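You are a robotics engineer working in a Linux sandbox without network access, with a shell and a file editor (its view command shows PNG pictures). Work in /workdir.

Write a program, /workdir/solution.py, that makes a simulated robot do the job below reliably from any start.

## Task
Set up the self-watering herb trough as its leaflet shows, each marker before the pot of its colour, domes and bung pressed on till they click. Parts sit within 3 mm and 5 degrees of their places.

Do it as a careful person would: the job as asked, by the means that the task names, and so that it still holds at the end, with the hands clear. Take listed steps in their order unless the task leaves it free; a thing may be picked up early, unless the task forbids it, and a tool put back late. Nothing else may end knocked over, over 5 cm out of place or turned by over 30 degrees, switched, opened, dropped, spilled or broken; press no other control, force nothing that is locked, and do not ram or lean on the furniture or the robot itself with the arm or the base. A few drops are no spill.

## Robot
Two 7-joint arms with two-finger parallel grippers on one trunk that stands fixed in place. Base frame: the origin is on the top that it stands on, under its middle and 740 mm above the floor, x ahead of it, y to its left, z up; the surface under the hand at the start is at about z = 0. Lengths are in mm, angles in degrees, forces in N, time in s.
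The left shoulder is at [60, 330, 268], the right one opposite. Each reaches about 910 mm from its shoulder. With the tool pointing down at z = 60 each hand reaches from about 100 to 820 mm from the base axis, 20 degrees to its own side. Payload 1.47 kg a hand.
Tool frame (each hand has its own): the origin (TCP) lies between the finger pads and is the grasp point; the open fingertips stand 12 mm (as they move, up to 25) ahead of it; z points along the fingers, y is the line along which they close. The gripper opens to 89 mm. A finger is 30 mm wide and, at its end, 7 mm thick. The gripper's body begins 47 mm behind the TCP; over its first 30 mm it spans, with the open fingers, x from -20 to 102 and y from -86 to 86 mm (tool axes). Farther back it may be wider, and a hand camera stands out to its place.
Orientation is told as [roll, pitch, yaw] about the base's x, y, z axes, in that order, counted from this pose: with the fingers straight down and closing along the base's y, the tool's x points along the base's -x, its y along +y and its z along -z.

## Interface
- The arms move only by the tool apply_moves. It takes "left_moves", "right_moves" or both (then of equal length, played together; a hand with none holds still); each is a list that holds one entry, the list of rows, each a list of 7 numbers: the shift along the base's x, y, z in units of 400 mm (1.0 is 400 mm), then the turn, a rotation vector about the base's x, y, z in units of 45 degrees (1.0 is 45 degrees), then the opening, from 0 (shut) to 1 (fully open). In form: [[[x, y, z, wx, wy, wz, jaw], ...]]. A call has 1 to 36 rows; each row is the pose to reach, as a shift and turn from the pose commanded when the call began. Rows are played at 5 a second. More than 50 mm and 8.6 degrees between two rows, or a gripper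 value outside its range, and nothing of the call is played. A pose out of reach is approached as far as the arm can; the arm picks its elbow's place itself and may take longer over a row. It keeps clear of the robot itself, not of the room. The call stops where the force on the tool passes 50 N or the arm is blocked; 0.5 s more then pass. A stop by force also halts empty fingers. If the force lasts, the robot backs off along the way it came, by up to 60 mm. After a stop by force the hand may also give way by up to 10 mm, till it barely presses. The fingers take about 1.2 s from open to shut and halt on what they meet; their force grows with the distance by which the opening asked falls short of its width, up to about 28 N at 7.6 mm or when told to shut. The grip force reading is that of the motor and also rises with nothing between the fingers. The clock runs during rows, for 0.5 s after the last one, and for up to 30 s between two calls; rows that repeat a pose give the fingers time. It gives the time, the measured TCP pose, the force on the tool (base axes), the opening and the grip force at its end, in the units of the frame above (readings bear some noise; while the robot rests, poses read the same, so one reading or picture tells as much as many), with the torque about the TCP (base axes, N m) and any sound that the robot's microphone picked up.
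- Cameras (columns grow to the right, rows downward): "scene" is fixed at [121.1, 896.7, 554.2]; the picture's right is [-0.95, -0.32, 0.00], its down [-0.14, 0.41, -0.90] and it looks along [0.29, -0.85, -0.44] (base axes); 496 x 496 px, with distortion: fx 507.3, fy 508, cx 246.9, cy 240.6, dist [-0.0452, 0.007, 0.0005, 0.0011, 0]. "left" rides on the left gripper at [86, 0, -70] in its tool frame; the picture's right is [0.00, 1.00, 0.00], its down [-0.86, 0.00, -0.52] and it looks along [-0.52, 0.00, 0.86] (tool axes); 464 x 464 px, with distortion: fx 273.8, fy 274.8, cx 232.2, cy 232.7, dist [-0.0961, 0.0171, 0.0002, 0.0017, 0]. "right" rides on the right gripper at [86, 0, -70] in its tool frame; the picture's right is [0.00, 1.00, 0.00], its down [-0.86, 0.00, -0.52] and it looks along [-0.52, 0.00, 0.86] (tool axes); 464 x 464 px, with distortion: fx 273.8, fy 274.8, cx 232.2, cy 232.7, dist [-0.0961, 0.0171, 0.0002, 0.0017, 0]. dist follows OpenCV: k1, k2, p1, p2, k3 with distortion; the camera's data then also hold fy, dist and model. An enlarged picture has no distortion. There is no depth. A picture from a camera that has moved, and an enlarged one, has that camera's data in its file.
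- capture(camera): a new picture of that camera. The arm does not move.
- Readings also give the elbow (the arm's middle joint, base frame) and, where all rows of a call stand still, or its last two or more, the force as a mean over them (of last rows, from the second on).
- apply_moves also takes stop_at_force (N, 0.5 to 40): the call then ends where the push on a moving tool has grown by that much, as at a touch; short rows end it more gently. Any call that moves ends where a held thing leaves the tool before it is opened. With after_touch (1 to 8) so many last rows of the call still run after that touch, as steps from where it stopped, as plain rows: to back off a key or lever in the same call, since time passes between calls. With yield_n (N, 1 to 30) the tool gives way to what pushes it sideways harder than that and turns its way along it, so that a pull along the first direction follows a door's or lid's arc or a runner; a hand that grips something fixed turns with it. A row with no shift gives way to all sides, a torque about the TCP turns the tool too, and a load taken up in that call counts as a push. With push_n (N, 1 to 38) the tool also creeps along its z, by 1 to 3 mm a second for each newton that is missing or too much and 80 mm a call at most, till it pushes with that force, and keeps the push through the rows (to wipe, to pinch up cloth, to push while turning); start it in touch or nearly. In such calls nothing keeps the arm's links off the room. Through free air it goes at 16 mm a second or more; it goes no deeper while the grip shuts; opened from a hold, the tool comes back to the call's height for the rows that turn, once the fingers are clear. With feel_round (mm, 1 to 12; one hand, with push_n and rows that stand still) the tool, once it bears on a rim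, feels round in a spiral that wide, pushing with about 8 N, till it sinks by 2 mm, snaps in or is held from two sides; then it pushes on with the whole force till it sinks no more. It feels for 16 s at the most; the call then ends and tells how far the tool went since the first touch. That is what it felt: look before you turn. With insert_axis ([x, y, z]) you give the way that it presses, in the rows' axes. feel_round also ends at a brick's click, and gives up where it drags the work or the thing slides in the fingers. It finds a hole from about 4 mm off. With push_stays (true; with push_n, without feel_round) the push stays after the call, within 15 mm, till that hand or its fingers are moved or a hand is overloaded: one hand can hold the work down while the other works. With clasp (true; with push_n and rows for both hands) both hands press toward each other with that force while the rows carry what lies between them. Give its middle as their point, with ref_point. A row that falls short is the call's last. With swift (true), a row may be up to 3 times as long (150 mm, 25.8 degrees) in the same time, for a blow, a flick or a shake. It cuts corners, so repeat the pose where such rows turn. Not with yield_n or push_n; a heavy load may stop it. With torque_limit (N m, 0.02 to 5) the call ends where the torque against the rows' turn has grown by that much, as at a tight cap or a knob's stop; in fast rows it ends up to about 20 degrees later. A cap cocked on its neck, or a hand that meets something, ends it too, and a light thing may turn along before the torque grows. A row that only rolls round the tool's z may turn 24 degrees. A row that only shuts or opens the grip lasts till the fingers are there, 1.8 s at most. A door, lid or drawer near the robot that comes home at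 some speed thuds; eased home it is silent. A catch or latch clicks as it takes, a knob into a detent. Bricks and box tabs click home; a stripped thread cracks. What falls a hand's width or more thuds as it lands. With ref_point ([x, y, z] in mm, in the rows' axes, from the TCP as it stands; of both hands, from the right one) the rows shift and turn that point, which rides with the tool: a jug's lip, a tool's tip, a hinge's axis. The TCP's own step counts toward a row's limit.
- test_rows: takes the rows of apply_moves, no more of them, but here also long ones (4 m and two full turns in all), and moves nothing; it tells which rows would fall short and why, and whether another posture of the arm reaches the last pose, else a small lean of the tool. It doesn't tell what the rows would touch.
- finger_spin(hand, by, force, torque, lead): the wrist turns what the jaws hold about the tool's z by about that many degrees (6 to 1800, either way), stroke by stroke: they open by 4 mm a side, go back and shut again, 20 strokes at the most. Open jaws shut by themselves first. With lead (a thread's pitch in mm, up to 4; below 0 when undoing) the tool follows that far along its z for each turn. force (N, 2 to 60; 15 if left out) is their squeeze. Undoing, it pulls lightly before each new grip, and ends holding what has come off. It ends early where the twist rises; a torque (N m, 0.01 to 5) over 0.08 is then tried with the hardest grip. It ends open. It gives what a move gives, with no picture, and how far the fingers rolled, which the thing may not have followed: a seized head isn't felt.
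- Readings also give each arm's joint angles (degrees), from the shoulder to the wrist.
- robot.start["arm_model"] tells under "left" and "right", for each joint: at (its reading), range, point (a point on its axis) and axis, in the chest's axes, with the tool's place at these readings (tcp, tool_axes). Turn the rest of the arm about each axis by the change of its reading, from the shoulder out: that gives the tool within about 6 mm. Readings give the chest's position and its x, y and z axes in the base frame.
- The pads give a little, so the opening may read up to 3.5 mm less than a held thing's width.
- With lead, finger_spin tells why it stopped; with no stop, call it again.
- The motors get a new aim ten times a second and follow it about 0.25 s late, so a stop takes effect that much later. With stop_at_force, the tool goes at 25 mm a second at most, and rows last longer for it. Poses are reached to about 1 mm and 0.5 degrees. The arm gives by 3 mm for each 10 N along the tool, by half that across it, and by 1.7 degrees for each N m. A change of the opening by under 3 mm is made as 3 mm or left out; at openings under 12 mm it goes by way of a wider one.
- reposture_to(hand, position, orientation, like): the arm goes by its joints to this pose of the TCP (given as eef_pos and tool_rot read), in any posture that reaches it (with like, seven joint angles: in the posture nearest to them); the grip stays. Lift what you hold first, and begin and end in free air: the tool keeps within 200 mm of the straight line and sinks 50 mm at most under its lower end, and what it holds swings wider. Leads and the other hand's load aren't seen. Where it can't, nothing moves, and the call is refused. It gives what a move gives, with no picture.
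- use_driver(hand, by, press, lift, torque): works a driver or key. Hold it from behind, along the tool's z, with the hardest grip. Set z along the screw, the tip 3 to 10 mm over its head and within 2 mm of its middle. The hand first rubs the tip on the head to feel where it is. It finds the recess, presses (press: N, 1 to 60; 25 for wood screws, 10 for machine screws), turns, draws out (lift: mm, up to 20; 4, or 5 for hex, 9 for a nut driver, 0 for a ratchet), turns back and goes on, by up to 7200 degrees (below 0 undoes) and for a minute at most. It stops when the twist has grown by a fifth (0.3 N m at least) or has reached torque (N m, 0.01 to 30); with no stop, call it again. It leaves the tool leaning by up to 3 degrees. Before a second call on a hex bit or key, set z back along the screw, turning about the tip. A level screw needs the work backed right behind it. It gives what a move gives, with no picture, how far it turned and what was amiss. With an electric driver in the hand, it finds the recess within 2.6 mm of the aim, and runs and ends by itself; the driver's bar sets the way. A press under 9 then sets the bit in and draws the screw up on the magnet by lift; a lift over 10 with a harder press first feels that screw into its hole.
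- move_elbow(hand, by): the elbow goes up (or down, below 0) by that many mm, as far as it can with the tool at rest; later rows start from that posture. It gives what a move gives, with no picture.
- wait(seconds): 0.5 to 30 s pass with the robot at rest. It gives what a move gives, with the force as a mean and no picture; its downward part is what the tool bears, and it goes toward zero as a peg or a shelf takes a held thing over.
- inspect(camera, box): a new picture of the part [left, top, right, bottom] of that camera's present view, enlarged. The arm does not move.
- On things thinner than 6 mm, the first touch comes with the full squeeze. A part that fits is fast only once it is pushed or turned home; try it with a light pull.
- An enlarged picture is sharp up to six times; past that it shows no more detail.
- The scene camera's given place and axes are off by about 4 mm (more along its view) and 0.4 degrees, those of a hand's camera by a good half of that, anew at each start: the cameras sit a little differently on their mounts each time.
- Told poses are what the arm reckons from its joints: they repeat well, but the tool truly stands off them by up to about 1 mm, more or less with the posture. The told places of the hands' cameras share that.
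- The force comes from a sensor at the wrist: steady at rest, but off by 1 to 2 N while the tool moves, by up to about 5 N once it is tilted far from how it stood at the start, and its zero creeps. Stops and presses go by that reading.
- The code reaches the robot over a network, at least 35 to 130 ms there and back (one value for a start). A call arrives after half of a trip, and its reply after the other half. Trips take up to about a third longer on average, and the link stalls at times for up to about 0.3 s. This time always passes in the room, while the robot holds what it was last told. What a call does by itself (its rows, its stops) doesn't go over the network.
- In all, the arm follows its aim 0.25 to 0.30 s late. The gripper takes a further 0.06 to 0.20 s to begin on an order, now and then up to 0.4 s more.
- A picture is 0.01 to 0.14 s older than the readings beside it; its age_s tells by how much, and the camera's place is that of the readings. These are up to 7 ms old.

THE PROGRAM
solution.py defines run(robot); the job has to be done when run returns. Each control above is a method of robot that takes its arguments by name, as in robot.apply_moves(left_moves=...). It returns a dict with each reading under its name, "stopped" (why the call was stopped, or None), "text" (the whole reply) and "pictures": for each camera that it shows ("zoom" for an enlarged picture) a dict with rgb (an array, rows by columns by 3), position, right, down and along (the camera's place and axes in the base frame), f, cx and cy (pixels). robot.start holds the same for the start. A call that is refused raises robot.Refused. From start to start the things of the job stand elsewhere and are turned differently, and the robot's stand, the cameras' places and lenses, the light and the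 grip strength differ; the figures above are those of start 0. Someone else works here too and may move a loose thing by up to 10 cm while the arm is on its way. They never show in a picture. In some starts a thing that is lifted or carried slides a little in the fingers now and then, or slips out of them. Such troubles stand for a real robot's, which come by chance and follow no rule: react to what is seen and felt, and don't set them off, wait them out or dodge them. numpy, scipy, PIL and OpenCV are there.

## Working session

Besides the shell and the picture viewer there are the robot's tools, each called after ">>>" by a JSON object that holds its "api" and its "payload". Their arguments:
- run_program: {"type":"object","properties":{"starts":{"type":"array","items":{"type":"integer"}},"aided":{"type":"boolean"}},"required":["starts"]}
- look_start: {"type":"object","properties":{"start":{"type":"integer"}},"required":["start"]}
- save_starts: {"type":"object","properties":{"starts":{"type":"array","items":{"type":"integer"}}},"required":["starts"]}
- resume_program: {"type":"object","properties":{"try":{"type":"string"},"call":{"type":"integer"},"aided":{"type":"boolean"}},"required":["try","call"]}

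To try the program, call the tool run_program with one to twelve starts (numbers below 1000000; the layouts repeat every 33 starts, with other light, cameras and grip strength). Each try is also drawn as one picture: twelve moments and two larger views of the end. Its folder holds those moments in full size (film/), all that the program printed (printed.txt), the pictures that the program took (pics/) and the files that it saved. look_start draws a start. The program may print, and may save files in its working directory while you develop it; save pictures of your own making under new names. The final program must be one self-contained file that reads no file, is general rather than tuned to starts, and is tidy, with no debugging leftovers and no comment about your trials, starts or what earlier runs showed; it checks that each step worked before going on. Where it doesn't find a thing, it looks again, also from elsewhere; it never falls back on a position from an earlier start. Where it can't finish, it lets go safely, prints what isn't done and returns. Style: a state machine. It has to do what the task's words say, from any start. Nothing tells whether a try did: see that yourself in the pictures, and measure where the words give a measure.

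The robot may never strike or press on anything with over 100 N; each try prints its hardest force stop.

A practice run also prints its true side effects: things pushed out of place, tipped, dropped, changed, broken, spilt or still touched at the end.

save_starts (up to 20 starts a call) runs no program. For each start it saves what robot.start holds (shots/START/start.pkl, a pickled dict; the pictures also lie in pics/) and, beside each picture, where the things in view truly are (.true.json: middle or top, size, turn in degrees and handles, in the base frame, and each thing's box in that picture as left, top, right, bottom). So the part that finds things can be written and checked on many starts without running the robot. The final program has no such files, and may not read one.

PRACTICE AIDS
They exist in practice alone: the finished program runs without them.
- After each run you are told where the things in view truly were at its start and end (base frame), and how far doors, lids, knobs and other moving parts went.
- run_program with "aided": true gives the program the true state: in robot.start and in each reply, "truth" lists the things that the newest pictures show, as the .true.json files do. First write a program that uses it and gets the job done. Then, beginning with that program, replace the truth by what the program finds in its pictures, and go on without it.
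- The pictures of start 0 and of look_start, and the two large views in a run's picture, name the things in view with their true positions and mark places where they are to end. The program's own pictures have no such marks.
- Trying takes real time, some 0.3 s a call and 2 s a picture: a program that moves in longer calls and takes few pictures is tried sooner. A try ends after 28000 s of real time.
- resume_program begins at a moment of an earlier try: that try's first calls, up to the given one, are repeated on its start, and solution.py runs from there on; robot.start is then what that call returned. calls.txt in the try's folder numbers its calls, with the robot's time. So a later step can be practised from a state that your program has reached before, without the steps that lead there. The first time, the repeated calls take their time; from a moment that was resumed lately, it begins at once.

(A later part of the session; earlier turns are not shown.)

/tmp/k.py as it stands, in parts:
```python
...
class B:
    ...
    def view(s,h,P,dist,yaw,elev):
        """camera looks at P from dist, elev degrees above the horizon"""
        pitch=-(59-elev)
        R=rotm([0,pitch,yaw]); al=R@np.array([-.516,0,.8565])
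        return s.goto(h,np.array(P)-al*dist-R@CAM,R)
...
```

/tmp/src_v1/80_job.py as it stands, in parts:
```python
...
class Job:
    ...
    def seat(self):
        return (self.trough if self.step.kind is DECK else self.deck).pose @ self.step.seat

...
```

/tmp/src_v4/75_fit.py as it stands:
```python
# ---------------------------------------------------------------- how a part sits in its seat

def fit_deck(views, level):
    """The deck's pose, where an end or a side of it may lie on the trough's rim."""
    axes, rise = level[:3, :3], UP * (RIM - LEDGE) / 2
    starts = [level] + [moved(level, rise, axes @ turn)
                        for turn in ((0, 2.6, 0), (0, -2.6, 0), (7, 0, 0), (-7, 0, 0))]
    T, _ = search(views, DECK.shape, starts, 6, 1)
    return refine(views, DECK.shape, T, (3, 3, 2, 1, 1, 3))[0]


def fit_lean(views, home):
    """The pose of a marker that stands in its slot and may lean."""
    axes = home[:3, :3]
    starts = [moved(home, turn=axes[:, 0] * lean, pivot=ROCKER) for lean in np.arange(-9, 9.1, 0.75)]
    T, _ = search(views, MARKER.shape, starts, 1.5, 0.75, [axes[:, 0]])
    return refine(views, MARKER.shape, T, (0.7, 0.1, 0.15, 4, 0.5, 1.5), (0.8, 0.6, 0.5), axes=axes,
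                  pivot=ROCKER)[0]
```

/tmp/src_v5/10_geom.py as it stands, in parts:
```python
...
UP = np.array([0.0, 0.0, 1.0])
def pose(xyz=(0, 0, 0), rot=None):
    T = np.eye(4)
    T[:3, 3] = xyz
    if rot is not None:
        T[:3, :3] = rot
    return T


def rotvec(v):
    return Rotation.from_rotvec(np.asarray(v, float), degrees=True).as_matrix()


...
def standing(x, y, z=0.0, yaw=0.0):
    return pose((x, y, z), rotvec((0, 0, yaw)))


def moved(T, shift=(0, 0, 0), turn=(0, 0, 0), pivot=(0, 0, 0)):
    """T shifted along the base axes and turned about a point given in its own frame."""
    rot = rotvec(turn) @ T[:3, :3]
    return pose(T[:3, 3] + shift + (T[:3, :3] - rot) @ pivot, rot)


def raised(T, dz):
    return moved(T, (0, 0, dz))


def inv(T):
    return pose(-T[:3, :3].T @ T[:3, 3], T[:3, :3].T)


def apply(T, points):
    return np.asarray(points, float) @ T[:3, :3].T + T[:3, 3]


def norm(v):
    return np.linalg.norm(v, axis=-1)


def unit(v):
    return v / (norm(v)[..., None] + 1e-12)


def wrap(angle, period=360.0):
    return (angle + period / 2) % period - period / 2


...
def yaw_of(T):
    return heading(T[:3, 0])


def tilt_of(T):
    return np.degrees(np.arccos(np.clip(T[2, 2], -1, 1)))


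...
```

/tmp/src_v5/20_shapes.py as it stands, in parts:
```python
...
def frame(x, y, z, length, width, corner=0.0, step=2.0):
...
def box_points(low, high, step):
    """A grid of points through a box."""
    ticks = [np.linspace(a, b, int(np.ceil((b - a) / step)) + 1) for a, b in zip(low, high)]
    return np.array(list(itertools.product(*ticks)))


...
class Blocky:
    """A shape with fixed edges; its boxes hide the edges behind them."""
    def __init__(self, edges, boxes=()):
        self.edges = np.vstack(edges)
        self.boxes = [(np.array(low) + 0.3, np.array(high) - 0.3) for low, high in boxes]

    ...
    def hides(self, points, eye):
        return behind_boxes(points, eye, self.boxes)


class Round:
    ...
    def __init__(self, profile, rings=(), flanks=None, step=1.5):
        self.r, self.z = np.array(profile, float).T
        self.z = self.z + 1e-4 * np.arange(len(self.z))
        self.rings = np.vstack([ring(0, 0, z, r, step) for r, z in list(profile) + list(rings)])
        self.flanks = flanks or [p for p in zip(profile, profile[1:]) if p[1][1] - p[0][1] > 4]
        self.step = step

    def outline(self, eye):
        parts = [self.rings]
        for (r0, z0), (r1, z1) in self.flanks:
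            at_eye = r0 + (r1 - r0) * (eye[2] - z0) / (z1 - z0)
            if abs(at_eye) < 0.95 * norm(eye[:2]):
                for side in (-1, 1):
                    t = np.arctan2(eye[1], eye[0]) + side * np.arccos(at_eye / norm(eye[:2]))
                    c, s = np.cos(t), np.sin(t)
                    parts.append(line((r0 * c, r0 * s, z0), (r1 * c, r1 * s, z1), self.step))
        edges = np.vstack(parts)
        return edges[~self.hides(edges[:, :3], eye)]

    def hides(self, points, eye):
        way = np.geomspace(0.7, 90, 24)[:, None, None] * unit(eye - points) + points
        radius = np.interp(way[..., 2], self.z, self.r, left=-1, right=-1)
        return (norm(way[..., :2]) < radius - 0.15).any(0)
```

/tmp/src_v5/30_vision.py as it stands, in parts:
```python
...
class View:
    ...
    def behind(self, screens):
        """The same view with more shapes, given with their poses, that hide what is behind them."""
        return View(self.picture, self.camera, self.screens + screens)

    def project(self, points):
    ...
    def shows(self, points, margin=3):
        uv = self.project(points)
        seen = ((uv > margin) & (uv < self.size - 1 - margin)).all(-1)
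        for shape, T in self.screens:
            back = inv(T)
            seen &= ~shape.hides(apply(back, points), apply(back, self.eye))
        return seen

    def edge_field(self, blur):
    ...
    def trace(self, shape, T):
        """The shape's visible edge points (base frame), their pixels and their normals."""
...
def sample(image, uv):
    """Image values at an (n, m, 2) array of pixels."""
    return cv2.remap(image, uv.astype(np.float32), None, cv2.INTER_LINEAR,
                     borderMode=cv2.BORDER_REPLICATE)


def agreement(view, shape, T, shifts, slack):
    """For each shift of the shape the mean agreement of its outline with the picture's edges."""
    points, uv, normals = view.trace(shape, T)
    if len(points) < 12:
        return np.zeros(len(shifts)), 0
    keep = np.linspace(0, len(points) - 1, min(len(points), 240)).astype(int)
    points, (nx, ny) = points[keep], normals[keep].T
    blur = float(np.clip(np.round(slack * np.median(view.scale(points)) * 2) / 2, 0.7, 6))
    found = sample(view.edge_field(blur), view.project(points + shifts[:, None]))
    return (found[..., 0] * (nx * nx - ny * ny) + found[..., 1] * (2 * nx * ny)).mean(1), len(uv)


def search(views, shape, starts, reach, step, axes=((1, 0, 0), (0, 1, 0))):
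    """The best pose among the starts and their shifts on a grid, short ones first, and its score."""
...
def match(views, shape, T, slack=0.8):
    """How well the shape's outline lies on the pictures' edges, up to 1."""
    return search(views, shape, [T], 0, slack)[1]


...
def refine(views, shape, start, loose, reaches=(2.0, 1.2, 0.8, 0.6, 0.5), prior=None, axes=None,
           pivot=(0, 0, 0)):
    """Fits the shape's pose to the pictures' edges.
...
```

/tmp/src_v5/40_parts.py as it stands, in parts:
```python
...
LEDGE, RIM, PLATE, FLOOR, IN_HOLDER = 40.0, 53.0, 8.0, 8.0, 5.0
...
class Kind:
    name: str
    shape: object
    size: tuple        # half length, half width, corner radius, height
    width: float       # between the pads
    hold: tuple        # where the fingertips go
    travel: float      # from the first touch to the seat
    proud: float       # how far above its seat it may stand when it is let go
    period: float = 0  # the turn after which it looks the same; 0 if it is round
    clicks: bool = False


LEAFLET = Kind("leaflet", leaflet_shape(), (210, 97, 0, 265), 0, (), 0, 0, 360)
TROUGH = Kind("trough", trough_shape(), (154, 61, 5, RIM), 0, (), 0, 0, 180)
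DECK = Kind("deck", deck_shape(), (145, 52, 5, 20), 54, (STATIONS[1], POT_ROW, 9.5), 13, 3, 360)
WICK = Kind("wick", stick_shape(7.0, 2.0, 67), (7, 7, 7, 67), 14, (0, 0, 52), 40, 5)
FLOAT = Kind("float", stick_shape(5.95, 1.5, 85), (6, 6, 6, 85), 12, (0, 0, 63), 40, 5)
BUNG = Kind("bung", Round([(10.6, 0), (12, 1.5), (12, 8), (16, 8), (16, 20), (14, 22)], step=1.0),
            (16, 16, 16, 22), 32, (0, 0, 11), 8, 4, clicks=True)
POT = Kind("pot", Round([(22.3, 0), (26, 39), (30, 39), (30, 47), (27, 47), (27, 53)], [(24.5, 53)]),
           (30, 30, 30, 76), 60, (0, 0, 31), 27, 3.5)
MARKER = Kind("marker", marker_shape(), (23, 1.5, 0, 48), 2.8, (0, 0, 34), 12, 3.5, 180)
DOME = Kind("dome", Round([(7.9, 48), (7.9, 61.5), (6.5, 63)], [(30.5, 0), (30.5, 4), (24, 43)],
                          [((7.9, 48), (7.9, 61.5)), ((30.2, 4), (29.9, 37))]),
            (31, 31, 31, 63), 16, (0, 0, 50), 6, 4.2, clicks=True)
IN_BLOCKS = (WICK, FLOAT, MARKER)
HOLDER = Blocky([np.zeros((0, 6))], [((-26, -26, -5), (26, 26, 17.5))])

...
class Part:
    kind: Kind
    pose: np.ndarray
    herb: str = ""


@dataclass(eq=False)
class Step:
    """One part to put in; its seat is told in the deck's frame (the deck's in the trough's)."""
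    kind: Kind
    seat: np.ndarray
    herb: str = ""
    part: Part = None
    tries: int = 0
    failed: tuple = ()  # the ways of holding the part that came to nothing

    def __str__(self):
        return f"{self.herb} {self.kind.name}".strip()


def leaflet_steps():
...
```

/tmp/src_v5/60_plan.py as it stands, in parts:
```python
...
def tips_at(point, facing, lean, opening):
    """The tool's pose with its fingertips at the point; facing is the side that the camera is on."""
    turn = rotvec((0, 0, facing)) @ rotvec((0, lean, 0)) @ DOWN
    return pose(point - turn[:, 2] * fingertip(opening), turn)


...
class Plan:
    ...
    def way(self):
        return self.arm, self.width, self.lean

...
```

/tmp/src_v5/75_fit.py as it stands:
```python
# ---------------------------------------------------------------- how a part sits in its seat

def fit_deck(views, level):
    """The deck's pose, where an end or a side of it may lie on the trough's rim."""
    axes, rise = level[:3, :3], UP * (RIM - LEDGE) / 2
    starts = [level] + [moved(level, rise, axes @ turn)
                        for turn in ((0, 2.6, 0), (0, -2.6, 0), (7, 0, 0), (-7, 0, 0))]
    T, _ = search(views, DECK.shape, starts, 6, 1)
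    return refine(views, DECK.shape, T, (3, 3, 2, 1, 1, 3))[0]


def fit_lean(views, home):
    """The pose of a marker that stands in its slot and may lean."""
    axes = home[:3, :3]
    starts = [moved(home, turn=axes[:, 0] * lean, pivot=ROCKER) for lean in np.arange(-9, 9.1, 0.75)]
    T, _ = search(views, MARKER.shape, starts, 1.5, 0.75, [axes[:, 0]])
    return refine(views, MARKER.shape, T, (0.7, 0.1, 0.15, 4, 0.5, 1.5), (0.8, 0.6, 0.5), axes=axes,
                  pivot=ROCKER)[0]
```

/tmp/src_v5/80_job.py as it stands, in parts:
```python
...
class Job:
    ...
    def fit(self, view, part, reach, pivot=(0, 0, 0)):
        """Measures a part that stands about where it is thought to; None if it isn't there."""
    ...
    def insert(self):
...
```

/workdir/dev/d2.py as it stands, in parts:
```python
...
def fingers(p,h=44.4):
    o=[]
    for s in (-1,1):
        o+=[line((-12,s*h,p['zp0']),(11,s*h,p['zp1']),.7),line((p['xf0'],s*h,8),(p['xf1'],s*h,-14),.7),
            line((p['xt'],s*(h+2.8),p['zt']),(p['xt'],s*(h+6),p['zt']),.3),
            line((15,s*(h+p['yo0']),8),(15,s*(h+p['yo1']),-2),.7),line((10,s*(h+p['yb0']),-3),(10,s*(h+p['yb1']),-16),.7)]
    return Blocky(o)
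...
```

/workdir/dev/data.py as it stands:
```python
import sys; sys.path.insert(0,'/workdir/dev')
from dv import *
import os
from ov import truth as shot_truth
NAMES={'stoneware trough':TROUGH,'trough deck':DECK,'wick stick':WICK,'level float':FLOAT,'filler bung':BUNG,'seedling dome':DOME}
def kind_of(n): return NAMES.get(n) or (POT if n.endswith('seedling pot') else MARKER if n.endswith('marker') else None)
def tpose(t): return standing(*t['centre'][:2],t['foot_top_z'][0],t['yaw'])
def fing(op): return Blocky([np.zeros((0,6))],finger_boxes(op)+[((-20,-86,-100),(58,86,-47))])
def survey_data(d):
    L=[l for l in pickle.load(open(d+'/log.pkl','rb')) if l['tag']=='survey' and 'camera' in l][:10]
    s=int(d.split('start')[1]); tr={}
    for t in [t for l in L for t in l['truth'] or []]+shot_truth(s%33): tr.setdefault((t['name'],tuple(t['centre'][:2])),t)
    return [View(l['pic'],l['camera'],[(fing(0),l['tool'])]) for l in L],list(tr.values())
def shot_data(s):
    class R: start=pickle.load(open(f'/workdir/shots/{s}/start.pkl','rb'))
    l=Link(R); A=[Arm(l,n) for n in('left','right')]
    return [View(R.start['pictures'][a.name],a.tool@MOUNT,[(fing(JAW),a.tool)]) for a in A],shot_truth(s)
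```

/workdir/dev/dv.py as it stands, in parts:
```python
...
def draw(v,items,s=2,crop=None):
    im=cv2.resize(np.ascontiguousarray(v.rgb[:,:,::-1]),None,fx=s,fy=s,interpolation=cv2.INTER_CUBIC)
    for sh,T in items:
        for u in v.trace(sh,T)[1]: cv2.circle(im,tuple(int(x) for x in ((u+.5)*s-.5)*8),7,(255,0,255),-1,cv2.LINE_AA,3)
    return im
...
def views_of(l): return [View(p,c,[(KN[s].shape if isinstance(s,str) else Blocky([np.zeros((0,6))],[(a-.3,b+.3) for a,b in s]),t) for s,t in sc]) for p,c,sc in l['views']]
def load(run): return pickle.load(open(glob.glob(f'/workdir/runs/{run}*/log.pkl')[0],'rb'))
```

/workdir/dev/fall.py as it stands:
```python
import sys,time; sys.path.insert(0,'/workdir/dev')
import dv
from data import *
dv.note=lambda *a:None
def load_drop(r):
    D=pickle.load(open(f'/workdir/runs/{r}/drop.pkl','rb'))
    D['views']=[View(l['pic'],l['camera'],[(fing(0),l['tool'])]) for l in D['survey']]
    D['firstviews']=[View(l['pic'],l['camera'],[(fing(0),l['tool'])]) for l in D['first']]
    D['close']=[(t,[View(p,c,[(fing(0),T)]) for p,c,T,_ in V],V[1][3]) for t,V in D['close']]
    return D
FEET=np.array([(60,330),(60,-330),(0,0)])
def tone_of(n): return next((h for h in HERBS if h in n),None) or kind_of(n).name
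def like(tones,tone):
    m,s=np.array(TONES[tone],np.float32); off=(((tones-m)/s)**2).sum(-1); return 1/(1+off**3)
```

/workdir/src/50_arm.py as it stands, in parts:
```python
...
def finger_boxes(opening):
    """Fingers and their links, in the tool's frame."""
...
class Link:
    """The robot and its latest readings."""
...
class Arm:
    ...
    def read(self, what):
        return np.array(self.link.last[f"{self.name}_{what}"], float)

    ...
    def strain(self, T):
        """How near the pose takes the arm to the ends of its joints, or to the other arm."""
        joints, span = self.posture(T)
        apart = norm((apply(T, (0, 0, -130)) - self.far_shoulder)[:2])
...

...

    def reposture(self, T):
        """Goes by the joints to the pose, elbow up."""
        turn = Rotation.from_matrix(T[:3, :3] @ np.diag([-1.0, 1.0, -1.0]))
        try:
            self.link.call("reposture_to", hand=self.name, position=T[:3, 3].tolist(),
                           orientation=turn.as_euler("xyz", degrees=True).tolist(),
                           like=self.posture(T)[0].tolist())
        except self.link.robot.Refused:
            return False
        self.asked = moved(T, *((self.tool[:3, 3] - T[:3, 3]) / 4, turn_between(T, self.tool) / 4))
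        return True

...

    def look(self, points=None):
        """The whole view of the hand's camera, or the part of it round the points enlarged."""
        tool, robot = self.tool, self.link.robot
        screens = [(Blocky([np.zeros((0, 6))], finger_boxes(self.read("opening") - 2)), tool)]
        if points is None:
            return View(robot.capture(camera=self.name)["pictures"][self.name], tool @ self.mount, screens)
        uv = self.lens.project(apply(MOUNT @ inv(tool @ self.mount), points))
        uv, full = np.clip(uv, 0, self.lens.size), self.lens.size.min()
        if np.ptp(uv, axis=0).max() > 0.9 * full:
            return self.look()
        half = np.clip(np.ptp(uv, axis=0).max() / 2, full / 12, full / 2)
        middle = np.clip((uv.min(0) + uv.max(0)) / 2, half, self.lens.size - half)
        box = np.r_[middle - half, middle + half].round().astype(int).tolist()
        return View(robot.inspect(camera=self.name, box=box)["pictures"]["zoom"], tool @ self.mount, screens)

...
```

```bash
cd /workdir && cat >> src/75_fit.py <<'E'
# ---------------------------------------------------------------- how a fallen part lies

LIES = {WICK: (0, 75, 90), FLOAT: (0, 75, 90), BUNG: (0, 90, 180), POT: (0, 79, 100),
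        MARKER: (75, 90, 105), DOME: (0, 90, 113, 133, 160)}


def middle_of(kind):
    return UP * kind.size[3] / 2


def ways_to_lie(kind, spot):
    """Poses to try, with the part's middle over the spot."""
    if kind is DECK:
        turns = [rotvec((0, 0, yaw_of(spot) + yaw)) @ rotvec((roll, pitch, 0))
                 for yaw in range(-24, 25, 6) for roll in (0, -25, 25) for pitch in (0, -10, 10)]
    else:
        turns = [rotvec((0, 0, yaw)) @ rotvec((tilt, 0, 0))
                 for tilt in LIES[kind] for yaw in range(0, 360 if tilt % 180 else 1, 10)]
    return [pose((*spot[:2, 3], 42), turn) @ pose(-middle_of(kind)) for turn in turns]


def fit_fallen(views, kind, spot):
    """The pose of a part that lies anyhow near the spot, and how well its edges agree."""
    reach, step = (77, 7) if kind is DECK else (32, 4)
    shifts = box_points((-reach, -reach, -12), (reach, reach, 12), step) * (1, 1, 3)
    rough = []
    for T in ways_to_lie(kind, spot):
        scores = np.mean([agreement(view, kind.shape, T, shifts, step / 2, 64)[0] for view in views], 0)
        rough.append((scores.max(), moved(T, shifts[scores.argmax()])))
    fits = []
    for _, T in sorted(rough, key=lambda entry: -entry[0])[:12]:
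        T = fit_freely(views, kind, T)
        fits.append((T, match(views, kind.shape, T)))
    return max(fits, key=lambda fit: fit[1])


def fit_freely(views, kind, T):
    middle, big = middle_of(kind), kind is DECK
    for step, turn in ((2.4, 6), (1.2, 3)):
        turns = [(0, 0, 0), *(s * turn / (1 + big) * axis for axis in np.eye(3) for s in (-1, 1))]
        for _ in range(2):
            T, _ = search(views, kind.shape, [moved(T, turn=t, pivot=middle) for t in turns], 2 * step, step,
                          np.diag([1, 1, 2]))
    return refine(views, kind.shape, T, (3, 3, 5, 5, 5, 5), pivot=middle)[0]


E
python - <<'E'
p='/workdir/src/30_vision.py'; s=open(p).read()
s=s.replace("def agreement(view, shape, T, shifts, slack):","def agreement(view, shape, T, shifts, slack, most=240):").replace("min(len(points), 240)","min(len(points), most)")
open(p,'w').write(s)
E
cat > /tmp/t4.py <<'E'
import sys; sys.path.insert(0,"/workdir/dev")
from fall import *
rng=np.random.default_rng(0); ims=[]
for r in sys.argv[2:]:
    D=load_drop(r)
    for i,(t0,V,tr) in enumerate(D['close']):
        k=kind_of(t0['name']); t=min([t for t in tr if t['name']==t0['name']],key=lambda t:norm(np.array(t['centre'])-t0['centre']))
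        spot=standing(*(np.array(t['centre'][:2])+rng.uniform(-1,1,2)*(55 if k is DECK else 20)),0,t['yaw']+rng.uniform(-20,20))
        c=time.time(); T,sc=fit_fallen(V,k,spot); e=apply(T,middle_of(k))-t['centre']; dt=tilt_of(T)-t['tilt']
        if k in(WICK,FLOAT): dt=abs(tilt_of(T)-90)-abs(t['tilt']-90)
        print(r[-3:],i,k.name,t['tilt'],e.round(1),round(dt,1),round(sc,2),round(time.time()-c),'BAD'*int(norm(e)>4 or abs(dt)>6),flush=True)
        im=cv2.resize(draw(V[1],[(k.shape,T)],1),(250,250),interpolation=cv2.INTER_AREA); cv2.putText(im,f"{r[-3:]}:{i} {sc:.2f}",(3,14),0,.45,(0,255,255),1); ims.append(im)
pickle.dump(ims,open(sys.argv[1],'wb'))
E
(python /tmp/t4.py /tmp/i1.pkl 027_start0 027_start1 > /tmp/o1 2>&1 &  python /tmp/t4.py /tmp/i2.pkl 027_start3 $(cd runs; ls -d 028*) > /tmp/o2 2>&1; wait); cat /tmp/o1 /tmp/o2
```

```text
rt0 0 wick 90 [-0.2 -1.1  0. ] 0.0 0.81 6 
rt0 1 wick 90 [-0.6 -1.2  0.2] 0.0 0.71 6 
rt0 2 pot 79 [ 1.1  0.1 -0.6] -0.2 0.73 8 
rt0 3 marker 90 [-0.1 -1.  -0.8] -0.3 0.89 6 
rt0 4 wick 90 [ 0.6 -0.5  0.2] 0.1 0.82 5 
rt0 5 marker 90 [-0.8 -0.3 -0.3] 0.7 0.9 6 
rt0 6 float 90 [-34.8 -29.3  -6.5] 1.5 0.54 6 BAD
rt0 7 dome 133 [-0.7  0.8 -0.4] -0.5 0.58 9 
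rt0 8 dome 116 [  2.1   0.7 -53.2] 44.3 0.31 9 BAD
rt1 0 wick 90 [-0.   0.2 -0.9] 0.0 0.82 6 
rt1 1 pot 79 [ 0.7 -1.2 -0.8] -0.4 0.68 8 
rt1 2 marker 90 [ 0.4  0.1 -1.9] -0.3 0.78 6 
rt1 3 wick 90 [ 0.3  0.5 -0.9] 0.1 0.7 6 
rt1 4 pot 79 [-1.1 -0.5 -0.4] -0.8 0.71 8 
rt1 5 marker 90 [ 0.4  0.5 -1.7] -0.4 0.89 6 
rt1 6 wick 103 [-0.   0.1 -1.3] -0.2 0.81 5 
rt1 7 pot 79 [ 0.1  1.1 -1.1] -0.1 0.74 7 
rt1 8 float 90 [ 0.5 -0.2 -0.7] 0.2 0.64 6 
rt1 9 dome 133 [ 0.   0.1 -1.1] -0.7 0.64 9 
rt1 10 dome 133 [ 0.4  0.2 -1.2] -0.6 0.6 10 
rt1 11 dome 153 [-0.   0.  -1.3] -0.2 0.65 9 
rt3 0 wick 90 [ 0.9  0.6 -0.6] 0.0 0.7 6 
rt3 1 pot 79 [-0.3  0.4  0.5] -0.6 0.6 8 
rt3 2 marker 90 [ 0.8  0.3 -1.5] -0.9 0.86 6 
rt3 3 wick 90 [ 1.7  0.8 -1.5] 0.1 0.74 5 
rt3 4 pot 80 [ 1.9 -1.4  0.2] -0.7 0.74 8 
rt3 5 marker 104 [ 0.3 -1.   1. ] -0.3 0.91 6 
rt3 6 wick 90 [ 1.5  0.4 -0.7] 0.0 0.75 6 
rt3 7 pot 79 [ 0.6 -0.9 -0.6] 0.1 0.74 7 
rt3 8 marker 90 [ 1.1 -0.9  0.7] 0.5 0.89 6 
rt3 9 float 90 [ 1.  -0.9  0.2] 0.2 0.62 5 
rt3 10 dome 133 [ 0.1 -0.7 -0.4] -0.5 0.59 10 
rt3 11 dome 133 [ 0.2  0.3 -1. ] -0.5 0.61 9 
rt3 12 dome 118 [  1.4  -7.6 -19. ] 51.2 0.31 9 BAD
t10 0 deck 0 [ 0.6  0.4 -0.3] 0.1 0.89 9 
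t17 0 deck 0 [ 0.2 -1.  -1.9] 0.2 0.84 9 
t34 0 deck 0 [ 0.4  0.4 -0. ] 0.2 0.85 10 
t35 0 deck 8 [ 0.8 -0.6 -0.1] -0.4 0.91 8 
rt4 0 deck 0 [-0.6  0.3  0.9] 0.3 0.85 9 
rt8 0 deck 8 [ 1.3 -0.1 -1.7] -0.5 0.86 9 
```

```bash
cd /workdir && cat > /tmp/t5.py <<'E'
import sys; sys.path.insert(0,"/workdir/dev")
from fall import *
ims=[]
for r,i in (('027_start3',12),('027_start0',8)):
    D=load_drop(r); t0,V,tr=D['close'][i]; k=DOME; t=min([t for t in tr if t['name']==t0['name']],key=lambda t:norm(np.array(t['centre'])-t0['centre']))
    res=[]
    for yaw in range(0,360,10):
        T=pose(t['centre'],rotvec((0,0,yaw))@rotvec((t['tilt'],0,0)))@pose(-middle_of(k)); res.append((match(V,k.shape,T,2),yaw,T))
    s,yaw,T=max(res,key=lambda x:x[0]); T=fit_freely(V,k,T); print(s,yaw,match(V,k.shape,T),apply(T,middle_of(k))-t['centre'],tilt_of(T))
    ims.append(np.hstack([draw(v,[(k.shape,T)],1) for v in V]))
    spot=standing(*t['centre'][:2]); shifts=box_points((-32,-32,-12),(32,32,12),4)*(1,1,3)
    for most,sl in ((64,2),(128,2),(128,1.3)):
        rough=[]
        for S in ways_to_lie(k,spot):
            sc=np.mean([agreement(v,k.shape,S,shifts,sl,most)[0] for v in V],0); S=moved(S,shifts[sc.argmax()]); rough.append((sc.max(),norm(S[:3,3]-T[:3,3]),np.degrees(np.arccos(np.clip(S[:3,2]@T[:3,2],-1,1)))))
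        rough.sort(reverse=True); print(most,sl,[(n,round(a,2)) for n,(a,d,an) in enumerate(rough) if d<10 and an<15],rough[0])
cv2.imwrite('/tmp/a.png',np.vstack(ims))
E
python /tmp/t5.py
```

```text
0.46953989665468177 220 0.6002182653092282 [ 0.77 -0.85  0.71] 117.78349536484265
64 2 [(26, np.float64(0.42)), (38, np.float64(0.38)), (42, np.float64(0.34))] (np.float64(0.47860243602386526), np.float64(15.80274714261438), np.float64(57.773955040312586))
128 2 [(16, np.float64(0.43)), (38, np.float64(0.37)), (39, np.float64(0.36))] (np.float64(0.4692052250866045), np.float64(13.987940432668461), np.float64(53.357664492501144))
128 1.3 [(0, np.float64(0.41)), (35, np.float64(0.34)), (40, np.float64(0.32))] (np.float64(0.40578302700584173), np.float64(0.7710094162129305), np.float64(5.011298461095837))
0.3815596206128272 310 0.5298059347597581 [ 0.11 -1.39 -0.53] 115.66317471586073
64 2 [(37, np.float64(0.33)), (44, np.float64(0.31))] (np.float64(0.42624313007978715), np.float64(31.604865074659692), np.float64(48.27255363424761))
128 2 [(34, np.float64(0.34)), (39, np.float64(0.33)), (59, np.float64(0.27))] (np.float64(0.44318355649243985), np.float64(32.070463260240906), np.float64(44.97825182839947))
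128 1.3 [(38, np.float64(0.32)), (39, np.float64(0.31)), (63, np.float64(0.25))] (np.float64(0.4037769954553321), np.float64(42.1116974700611), np.float64(44.526347568116485))
```

View /tmp/a.png

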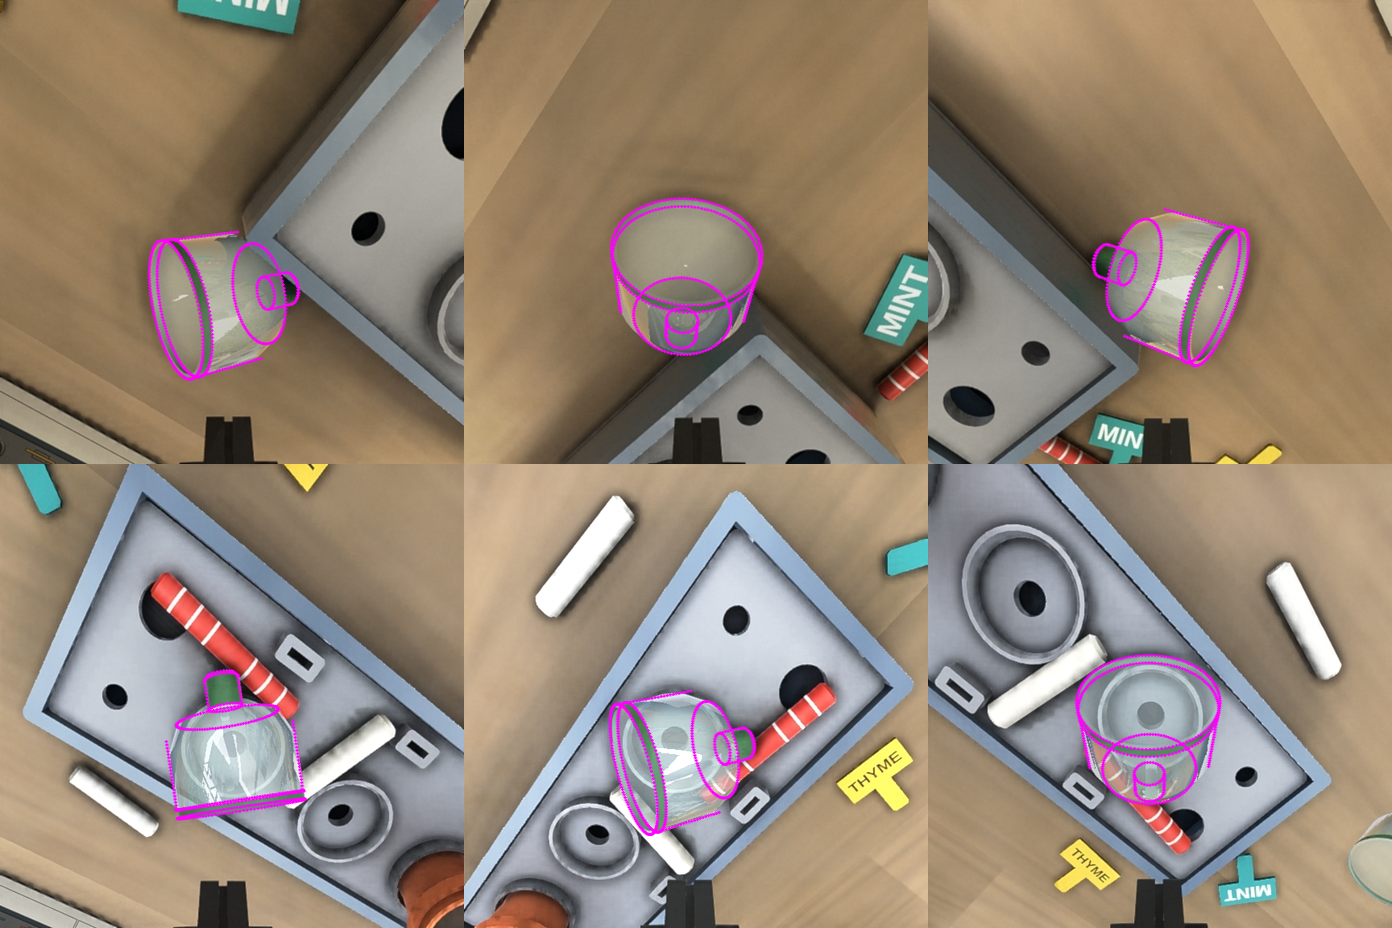

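```bash
cd /workdir && cat > /tmp/t6.py <<'E'
import sys; sys.path.insert(0,"/workdir/dev")
from fall import *
ims=[]
def strip(v,T):
    side=unit(np.cross(T[:3,2],v.eye-T[:3,3])); up=np.cross(side,T[:3,2])
    P=np.array([[T[:3,3]+z*T[:3,2]+s*side+up*np.sqrt(max(36-s*s,0)) for z in np.arange(-5,90,.1)] for s in np.arange(-8,8,.2)])
    im=sample(v.rgb[:,:,::-1].copy(),v.project(P)); g=im[30:50,:,0].mean(0).astype(float)
    from scipy.signal import find_peaks
    print([round(-5+.1*p,1) for p in find_peaks(g,prominence=30)[0]]); return im
D=load_drop('027_start3'); t,V,tr=D['close'][9]; T,s=fit_fallen(V,FLOAT,standing(*t['centre'][:2])); ims+=[strip(v,T) for v in V]
for r in ('025_start126','025_start127'):
    for l in load(r):
        if l.get('kind')=='float': ims.append(strip(views_of(l)[0],l['T']))
cv2.imwrite('/tmp/a.png',np.vstack(ims))
E
python /tmp/t6.py
```

```text
[np.float64(11.0), np.float64(31.4), np.float64(54.6), np.float64(64.6), np.float64(74.6)]
[np.float64(10.8), np.float64(20.7), np.float64(31.0), np.float64(54.3), np.float64(64.3), np.float64(74.3)]
[np.float64(10.6), np.float64(20.5), np.float64(30.6), np.float64(54.1), np.float64(64.1), np.float64(74.1)]
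[np.float64(20.1), np.float64(30.6), np.float64(54.4), np.float64(64.4), np.float64(73.8)]
[np.float64(10.6), np.float64(20.8), np.float64(30.5), np.float64(53.9), np.float64(63.9), np.float64(73.8)]
[np.float64(10.5), np.float64(20.5), np.float64(30.6), np.float64(53.9), np.float64(63.9), np.float64(73.8)]
[np.float64(11.0), np.float64(21.0), np.float64(31.2), np.float64(54.1), np.float64(64.1), np.float64(74.0)]
[np.float64(53.3), np.float64(63.8), np.float64(73.6)]
[np.float64(49.9), np.float64(61.2), np.float64(72.8)]
[np.float64(18.2), np.float64(28.7), np.float64(53.3), np.float64(63.7), np.float64(74.0)]
[np.float64(10.9), np.float64(20.9), np.float64(30.9), np.float64(54.3), np.float64(64.2), np.float64(74.1)]
[np.float64(10.6), np.float64(20.7), np.float64(30.7), np.float64(54.3), np.float64(64.2), np.float64(74.1)]
[np.float64(11.2), np.float64(21.1), np.float64(31.1), np.float64(54.6), np.float64(64.5), np.float64(74.4)]
[np.float64(52.5), np.float64(63.1), np.float64(73.7)]
[np.float64(52.0), np.float64(62.9), np.float64(73.6)]
```

View /tmp/a.png

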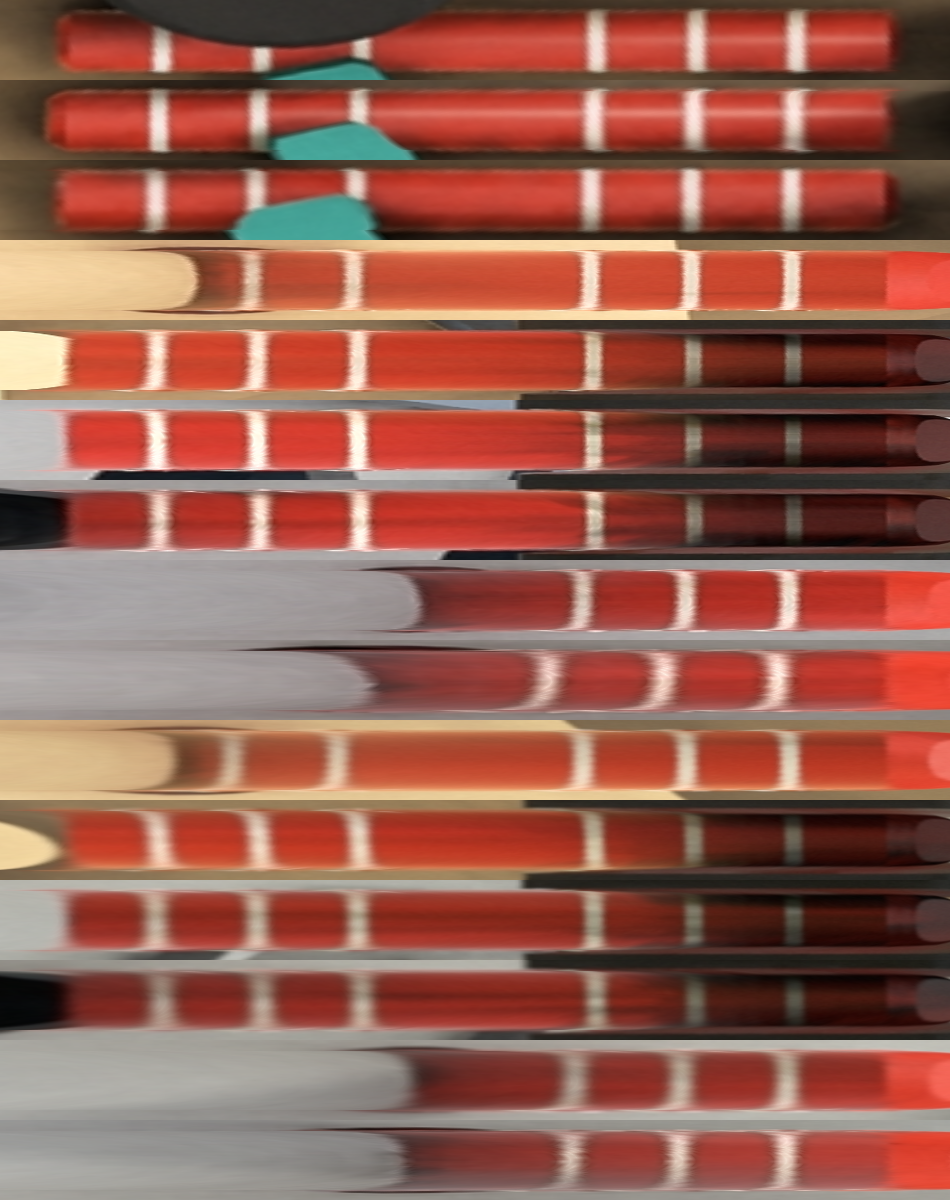

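```bash
cd /workdir; cat dev/plantest.py; cat > /tmp/t7.py <<'E'
import sys; sys.path.insert(0,"/workdir/dev")
from fall import *
S={}
for s in range(40):
    for t in shot_truth(s):
        if 'block' in t['name']: S[t['name']]=t['size']
print(S)
class R: start=pickle.load(open(f'/workdir/shots/0/start.pkl','rb'))
l=Link(R); A=[Arm(l,n) for n in('left','right')]
for s in range(33):
    tr=[t for t in shot_truth(s)+(shot_truth(s+33) if s<7 else []) if 'stoneware' in t['name']][0]; T=standing(*tr['centre'][:2],LEDGE,-90+wrap(tr['yaw']+90,180)); out=[]
    for st in [leaflet_steps()[i] for i in (1,3,4,5,9,11,12,14)]:
        row=[]
        for a in A:
            c=min(max(a.strain(G),a.strain(raised(G,st.kind.travel+60))) for lean in (0,10,20,-12,-25) for f in (range(0,360,15) if st.kind is not MARKER else (0,180)) for G in [T@st.seat@tips_at(np.array(st.kind.hold,float),f,lean,20)])
            row.append(c)
        if max(row)>3: out.append(f"{st.kind.name}{st.seat[0,3]:.0f}:{row[0]:.0f}/{row[1]:.0f}")
    print(s,tr['centre'][:2],*out)
E
python /tmp/t7.py
```

```text
import sys,time; sys.path.insert(0,'/workdir/dev')
from data import *
def layout(s):
    tr={}
    for d in glob.glob('runs/*_start*'):
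        if int(d.split('start')[1])%33==s and int(d[5:8])>=14 and os.path.exists(d+'/log.pkl'):
            try: t=survey_data(d)[1]
            except Exception: continue
            if len(t)>len(tr) and len([x for x in t if kind_of(x['name'])])<=16: tr=t
    return tr or shot_truth(s)
for s in map(int,sys.argv[1:]):
    class R: start=pickle.load(open(f'shots/{s}/start.pkl','rb'))
    J=Job(R); t0=time.time()
    for t in layout(s):
        T=tpose(t); n=t['name']; kind=kind_of(n)
        if 'herb trough leaflet' in n: J.fixtures+=fixed_prisms(Part(LEAFLET,T)); continue
        if kind is None: continue
        p=Part(kind,T,n.split()[0] if kind in(POT,MARKER) else ''); J.fixtures+=fixed_prisms(p)
        if kind is TROUGH: p.pose=standing(*T[:3,3],wrap(t['yaw']+90,180)-90); J.trough=p
        else: J.loose.append(p)
    out=[]; n=len(J.loose); J.feasible=lambda p:True
    while True:
        r=J.choose().__name__; st=J.step
        if r=='survey': st.part=Part(st.kind,J.base()@st.seat); continue
        if r=='finish': break
        pl=J.plan; p=pl.part; G=pl.grasp; a=pl.arm.polar(p.pose@G); b=pl.arm.polar(J.target()@G)
        if pl.cost>4: out.append(f"{st} {pl.arm.name[0]} c{pl.cost:.1f} w{pl.width} l{np.degrees(np.arcsin(-G[2,0])):.0f} {a[0]:.0f}/{a[2]:.0f}>{b[0]:.0f}/{b[2]:.0f}"+(' RELAY' if gap(pl.seat,st.seat)>1 else ''))
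        p.pose=J.target(); J.loose.remove(p); J.done()
    print(s,n,round(time.time()-t0),' | '.join(out),flush=True)
{'wick block': [200.0, 40.0, 22.0]}
0 [341.0, 26.0]
1 [213.0, 65.0]
2 [196.0, -81.0]
3 [338.0, 84.0]
4 [246.0, -204.0]
5 [177.0, -54.0]
6 [109.0, -169.0]
7 [162.0, 22.0]
8 [345.0, 96.0]
9 [256.0, 88.0]
10 [333.0, -116.0]
11 [300.0, 52.0]
12 [264.0, 163.0]
13 [279.0, -32.0]
14 [272.0, -195.0]
15 [262.0, 132.0]
16 [241.0, -231.0]
17 [327.0, 52.0]
18 [246.0, 217.0]
19 [304.0, -200.0]
20 [162.0, 44.0]
21 [270.0, -71.0]
22 [334.0, -235.0]
23 [320.0, -205.0]
24 [285.0, -232.0]
25 [273.0, -34.0]
26 [333.0, -152.0]
27 [282.0, -158.0]
28 [324.0, -19.0]
29 [272.0, -106.0]
30 [248.0, 66.0]
31 [259.0, 19.0]
32 [339.0, -170.0]
```

```bash
cd /workdir && rm -rf /tmp/src_v6 && cp -r src /tmp/src_v6 && python - <<'E'
def sub(p,*pairs):
    p='src/'+p; s=open(p).read()
    for a,b in pairs:
        assert s.count(a)==1,(p,a,s.count(a)); s=s.replace(a,b)
    open(p,'w').write(s)
sub('20_shapes.py',
('        self.edges = np.vstack(edges)\n        self.boxes','        self.edges = np.vstack([np.zeros((0, 6)), *edges])\n        self.boxes'),
('self.rings = np.vstack','self.edges = np.vstack'),
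('parts = [self.rings]','parts = [self.edges]'),
('''        return (norm(way[..., :2]) < radius - 0.15).any(0)
''','''        return (norm(way[..., :2]) < radius - 0.15).any(0)


class Group:
    """Several shapes, each given with its pose in the group's frame."""

    def __init__(self, members):
        self.members = members

    def outline(self, eye):
        parts = []
        for shape, T in self.members:
            edges = shape.outline(apply(inv(T), eye))
            parts.append(np.c_[apply(T, edges[:, :3]), edges[:, 3:] @ T[:3, :3].T])
        edges = np.vstack(parts)
        return edges[~hidden_by(self.members, edges[:, :3], eye)]


def hidden_by(screens, points, eye):
    """Which points are hidden from the eye by shapes given with their poses."""
    hidden = np.zeros(np.shape(points)[:-1], bool)
    for shape, T in screens:
        back = inv(T)
        hidden |= shape.hides(apply(back, points), apply(back, eye))
    return hidden
'''))
sub('30_vision.py',
('''        seen = ((uv > margin) & (uv < self.size - 1 - margin)).all(-1)
        for shape, T in self.screens:
            back = inv(T)
            seen &= ~shape.hides(apply(back, points), apply(back, self.eye))
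        return seen
''','''        inside = ((uv > margin) & (uv < self.size - 1 - margin)).all(-1)
        return inside & ~hidden_by(self.screens, points, self.eye)
'''))
sub('40_parts.py',
('Blocky([np.zeros((0, 6))], [((-26','Blocky([], [((-26'),
('''    clicks: bool = False
''','''    clicks: bool = False

    @property
    def middle(self):
        return UP * self.size[3] / 2
'''),
('''    herb: str = ""


@dataclass(eq=False)
class Step''','''    herb: str = ""

    @property
    def middle(self):
        return apply(self.pose, self.kind.middle)

    @property
    def askew(self):
        return tilt_of(self.pose) > 12

    @property
    def lying(self):
        return tilt_of(self.pose) > 50 and self.kind is not DECK


@dataclass(eq=False)
class Step'''))
sub('50_arm.py',
('''screens = [(Blocky([np.zeros((0, 6))], finger_boxes(self.read("opening") - 2)), tool)]''','screens = [self.fingers()]'),
('''    def look(self, points=None):''','''    def fingers(self):
        return Blocky([], finger_boxes(self.read("opening") - 2)), self.tool

    def look(self, points=None):'''),
('''    def reposture(self, T):''','''    def holds(self, width):
        return max(width - 7, width / 2) < self.read("opening") < width + 3

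    def reposture(self, T):'''))
s=open('src/75_fit.py').read(); s=s[:s.index('# ---------------------------------------------------------------- how a fallen')]
s+='''# ---------------------------------------------------------------- how a fallen part lies

TILTS = {WICK: (0, 45, 75, 90), FLOAT: (0, 45, 75, 90), BUNG: (0, 90, 180), POT: (0, 25, 79, 100),
         MARKER: (0, 70, 90, 110), DOME: (0, 25, 90, 113, 133, 160)}


def ways_to_lie(kind, yaw):
    """Sets of like turns in which the part may have come to rest; a deck keeps about its yaw."""
    if kind is DECK:
        return [[rotvec((0, 0, yaw + turn)) @ rotvec((roll, pitch, 0))
                 for turn in range(-24, 25, 6) for pitch in (0, -10, 10)] for roll in (0, -22, 22, -45, 45)]
    return [[rotvec((0, 0, turn)) @ rotvec((tilt, 0, 0))
             for turn in range(0, 360 if tilt % 180 or kind.period else 1, 10)] for tilt in TILTS[kind]]


def fit_freely(views, kind, T):
    """Fits a pose that may be off by some millimetres and some ten degrees, in any way."""
    for step in (2.4, 2.4, 1.2, 1.2):
        angle = step * (1.25 if kind is DECK else 2.5)
        starts = [moved(T, turn=t, pivot=kind.middle) for t in angle * np.r_[[0 * UP], np.eye(3), -np.eye(3)]]
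        T, _ = search(views, kind.shape, starts, 2 * step, step, np.diag([1, 1, 2]))
    return refine(views, kind.shape, T, (3, 3, 5, 5, 5, 5), pivot=kind.middle)[0]


def fits_near(views, screens, kind, spot):
    """Poses in which a part may lie near the spot, each with how well the edges agree."""
    reach, step = (77, 7) if kind is DECK else (32, 4)
    shifts = box_points((-reach, -reach, 0), (reach, reach, 28 if kind is DECK else 44), step) * (1, 1, 3)
    screened, fits = [view.behind(screens) for view in views], []
    for turns in ways_to_lie(kind, yaw_of(spot)):
        rough = []
        for turn in turns:
            T = pose((*spot[:2, 3], 4), turn) @ pose(-kind.middle)
            scores = sum(agreement(view, kind.shape, T, shifts, step / 2.5, 64)[0] for view in views)
            rough.append((scores.max(), moved(T, shifts[scores.argmax()])))
        for _, T in sorted(rough, key=lambda entry: -entry[0])[:3]:
            T = fit_freely(screened, kind, T)
            shown, whole = (sum(len(v.trace(kind.shape, T)[0]) for v in vs) for vs in (screened, views))
            lowest = apply(T, kind.shape.edges[:, :3])[:, 2].min()
            if lowest > -4:
                score = match(screened, kind.shape, T) * min(1, 2.2 * shown / (whole + 1))
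                fits.append((raised(T, -lowest) if lowest < 2.5 else T, score))
    return sorted(fits, key=lambda fit: -fit[1])


'''
open('src/75_fit.py','w').write(s)
E
cat > /tmp/t4.py <<'E'
import sys; sys.path.insert(0,"/workdir/dev")
from fall import *
rng=np.random.default_rng(1)
for r in sys.argv[1:]:
    D=load_drop(r)
    for i,(t0,V,tr) in enumerate(D['close']):
        k=kind_of(t0['name']); t=min([t for t in tr if t['name']==t0['name']],key=lambda t:norm(np.array(t['centre'])-t0['centre']))
        spot=standing(*(np.array(t['centre'][:2])+rng.uniform(-1,1,2)*(55 if k is DECK else 20)),0,t['yaw']+rng.uniform(-20,20))
        c=time.time(); F=fits_near(V,[],k,spot); T,sc=F[0]; e=apply(T,k.middle)-t['centre']; dt=tilt_of(T)-t['tilt']
        if k in(WICK,FLOAT): dt=abs(tilt_of(T)-90)-abs(t['tilt']-90)
        out=''
        if i%2==0 and k is not DECK:
            for k2 in (WICK,BUNG,MARKER):
                if k2 is not k: F2=fits_near(V,[],k2,spot); out+=f" {k2.name} {F2[0][1] if F2 else 0:.2f}"
        print(r[-3:],i,k.name,t['tilt'],e.round(1),round(dt,1),round(sc,2),round(time.time()-c),'BAD'*int(norm(e)>4 or abs(dt)>6),'| false',out,flush=True)
E
(python /tmp/t4.py 027_start0 027_start1 > /tmp/o1 2>&1 &  python /tmp/t4.py 027_start3 $(cd runs; ls -d 028*) > /tmp/o2 2>&1; wait); cat /tmp/o1 /tmp/o2
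```

```text
rt0 0 wick 90 [-0.2 -1.1  0. ] 0.0 0.81 25  | false  bung 0.00 marker 0.33
rt0 1 wick 90 [-0.6 -1.2  0.2] 0.0 0.71 8  | false 
rt0 2 pot 79 [1.1 0.1 0.2] -0.2 0.73 32  | false  wick 0.29 bung 0.24 marker 0.32
rt0 3 marker 90 [-0.1 -1.  -0.4] -0.4 0.89 11  | false 
rt0 4 wick 90 [ 0.6 -0.5  0. ] 0.1 0.82 23  | false  bung 0.00 marker 0.71
rt0 5 marker 90 [-0.8 -0.3 -0.3] 0.5 0.9 12  | false 
rt0 6 float 90 [-34.7 -40.2  96.4] 79.9 0.54 34 BAD | false  wick 0.55 bung 0.34 marker 0.47
rt0 7 dome 133 [-0.7  0.8  0.1] -0.5 0.59 18  | false 
rt0 8 dome 116 [ 0.1 -1.4 -0.5] -0.3 0.54 39  | false  wick 0.55 bung 0.43 marker 0.53
rt1 0 wick 90 [-0.   0.2  0. ] 0.0 0.82 22  | false  bung 0.00 marker 0.25
rt1 1 pot 79 [ 0.7 -1.2  0.3] -0.4 0.68 11  | false 
rt1 2 marker 90 [ 14.3   6.5 143.2] -86.7 0.8 23 BAD | false  wick 0.31 bung 0.16
rt1 3 wick 90 [0.3 0.5 0. ] 0.1 0.7 9  | false 
rt1 4 pot 79 [-1.1 -0.5  0.6] -0.8 0.71 38  | false  wick 0.33 bung 0.27 marker 0.25
rt1 5 marker 90 [ 0.4  0.5 -0.5] -0.3 0.89 10  | false 
rt1 6 wick 103 [-0.   0.1 -1.3] -0.2 0.81 22  | false  bung 0.35 marker 0.45
rt1 7 pot 79 [0.1 1.1 0.2] -0.1 0.74 11  | false 
rt1 8 float 90 [ -5.2   2.3 149.8] 89.1 0.74 31 BAD | false  wick 0.60 bung 0.00 marker 0.40
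rt1 9 dome 133 [0.  0.1 0. ] -0.7 0.64 15  | false 
rt1 10 dome 133 [0.4 0.1 0. ] -0.6 0.6 38  | false  wick 0.30 bung 0.22 marker 0.27
rt1 11 dome 153 [-0.   0.  -1.3] -0.2 0.64 16  | false 
rt3 0 wick 90 [ 0.9  0.6 -0. ] 0.0 0.7 25  | false  bung 0.00 marker 0.39
rt3 1 pot 79 [-0.3  0.4  0.5] -0.6 0.6 11  | false 
rt3 2 marker 90 [  3.9   9.2 136.8] -85.8 0.86 23 BAD | false  wick 0.24 bung 0.00
rt3 3 wick 90 [1.6 0.7 0. ] 0.0 0.74 8  | false 
rt3 4 pot 80 [ 1.9 -1.4  0.3] -0.7 0.74 33  | false  wick 0.29 bung 0.20 marker 0.33
rt3 5 marker 104 [ 0.3 -1.   0.1] -0.3 0.91 12  | false 
rt3 6 wick 90 [1.5 0.2 0.3] 0.5 0.75 27  | false  bung 0.00 marker 0.30
rt3 7 pot 79 [ 0.6 -0.9  0.3] 0.1 0.73 11  | false 
rt3 8 marker 90 [ 1.2 -0.9 -0.4] 0.1 0.89 24  | false  wick 0.28 bung 0.48
rt3 9 float 90 [  3.    8.3 145.3] 89.0 0.66 9 BAD | false 
rt3 10 dome 133 [ 0.1 -0.7  0.1] -0.5 0.59 39  | false  wick 0.36 bung 0.20 marker 0.29
rt3 11 dome 133 [0.2 0.3 0.1] -0.5 0.61 17  | false 
rt3 12 dome 118 [ 0.8 -0.8 -0.4] -0.2 0.6 42  | false  wick 0.41 bung 0.29 marker 0.33
t10 0 deck 0 [ 0.6  0.4 -0.3] 0.1 0.89 13  | false 
t17 0 deck 0 [ 0.2 -1.  -2. ] 0.2 0.84 14  | false 
t34 0 deck 0 [ 0.4  0.4 -0. ] 0.1 0.85 13  | false 
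t35 0 deck 8 [ 0.8 -0.6 -0.1] -0.4 0.91 12  | false 
rt4 0 deck 0 [-0.7 -0.3  0. ] 0.9 0.85 14  | false 
rt8 0 deck 8 [ 1.3 -0.1 -1.7] -0.5 0.86 14  | false 
```

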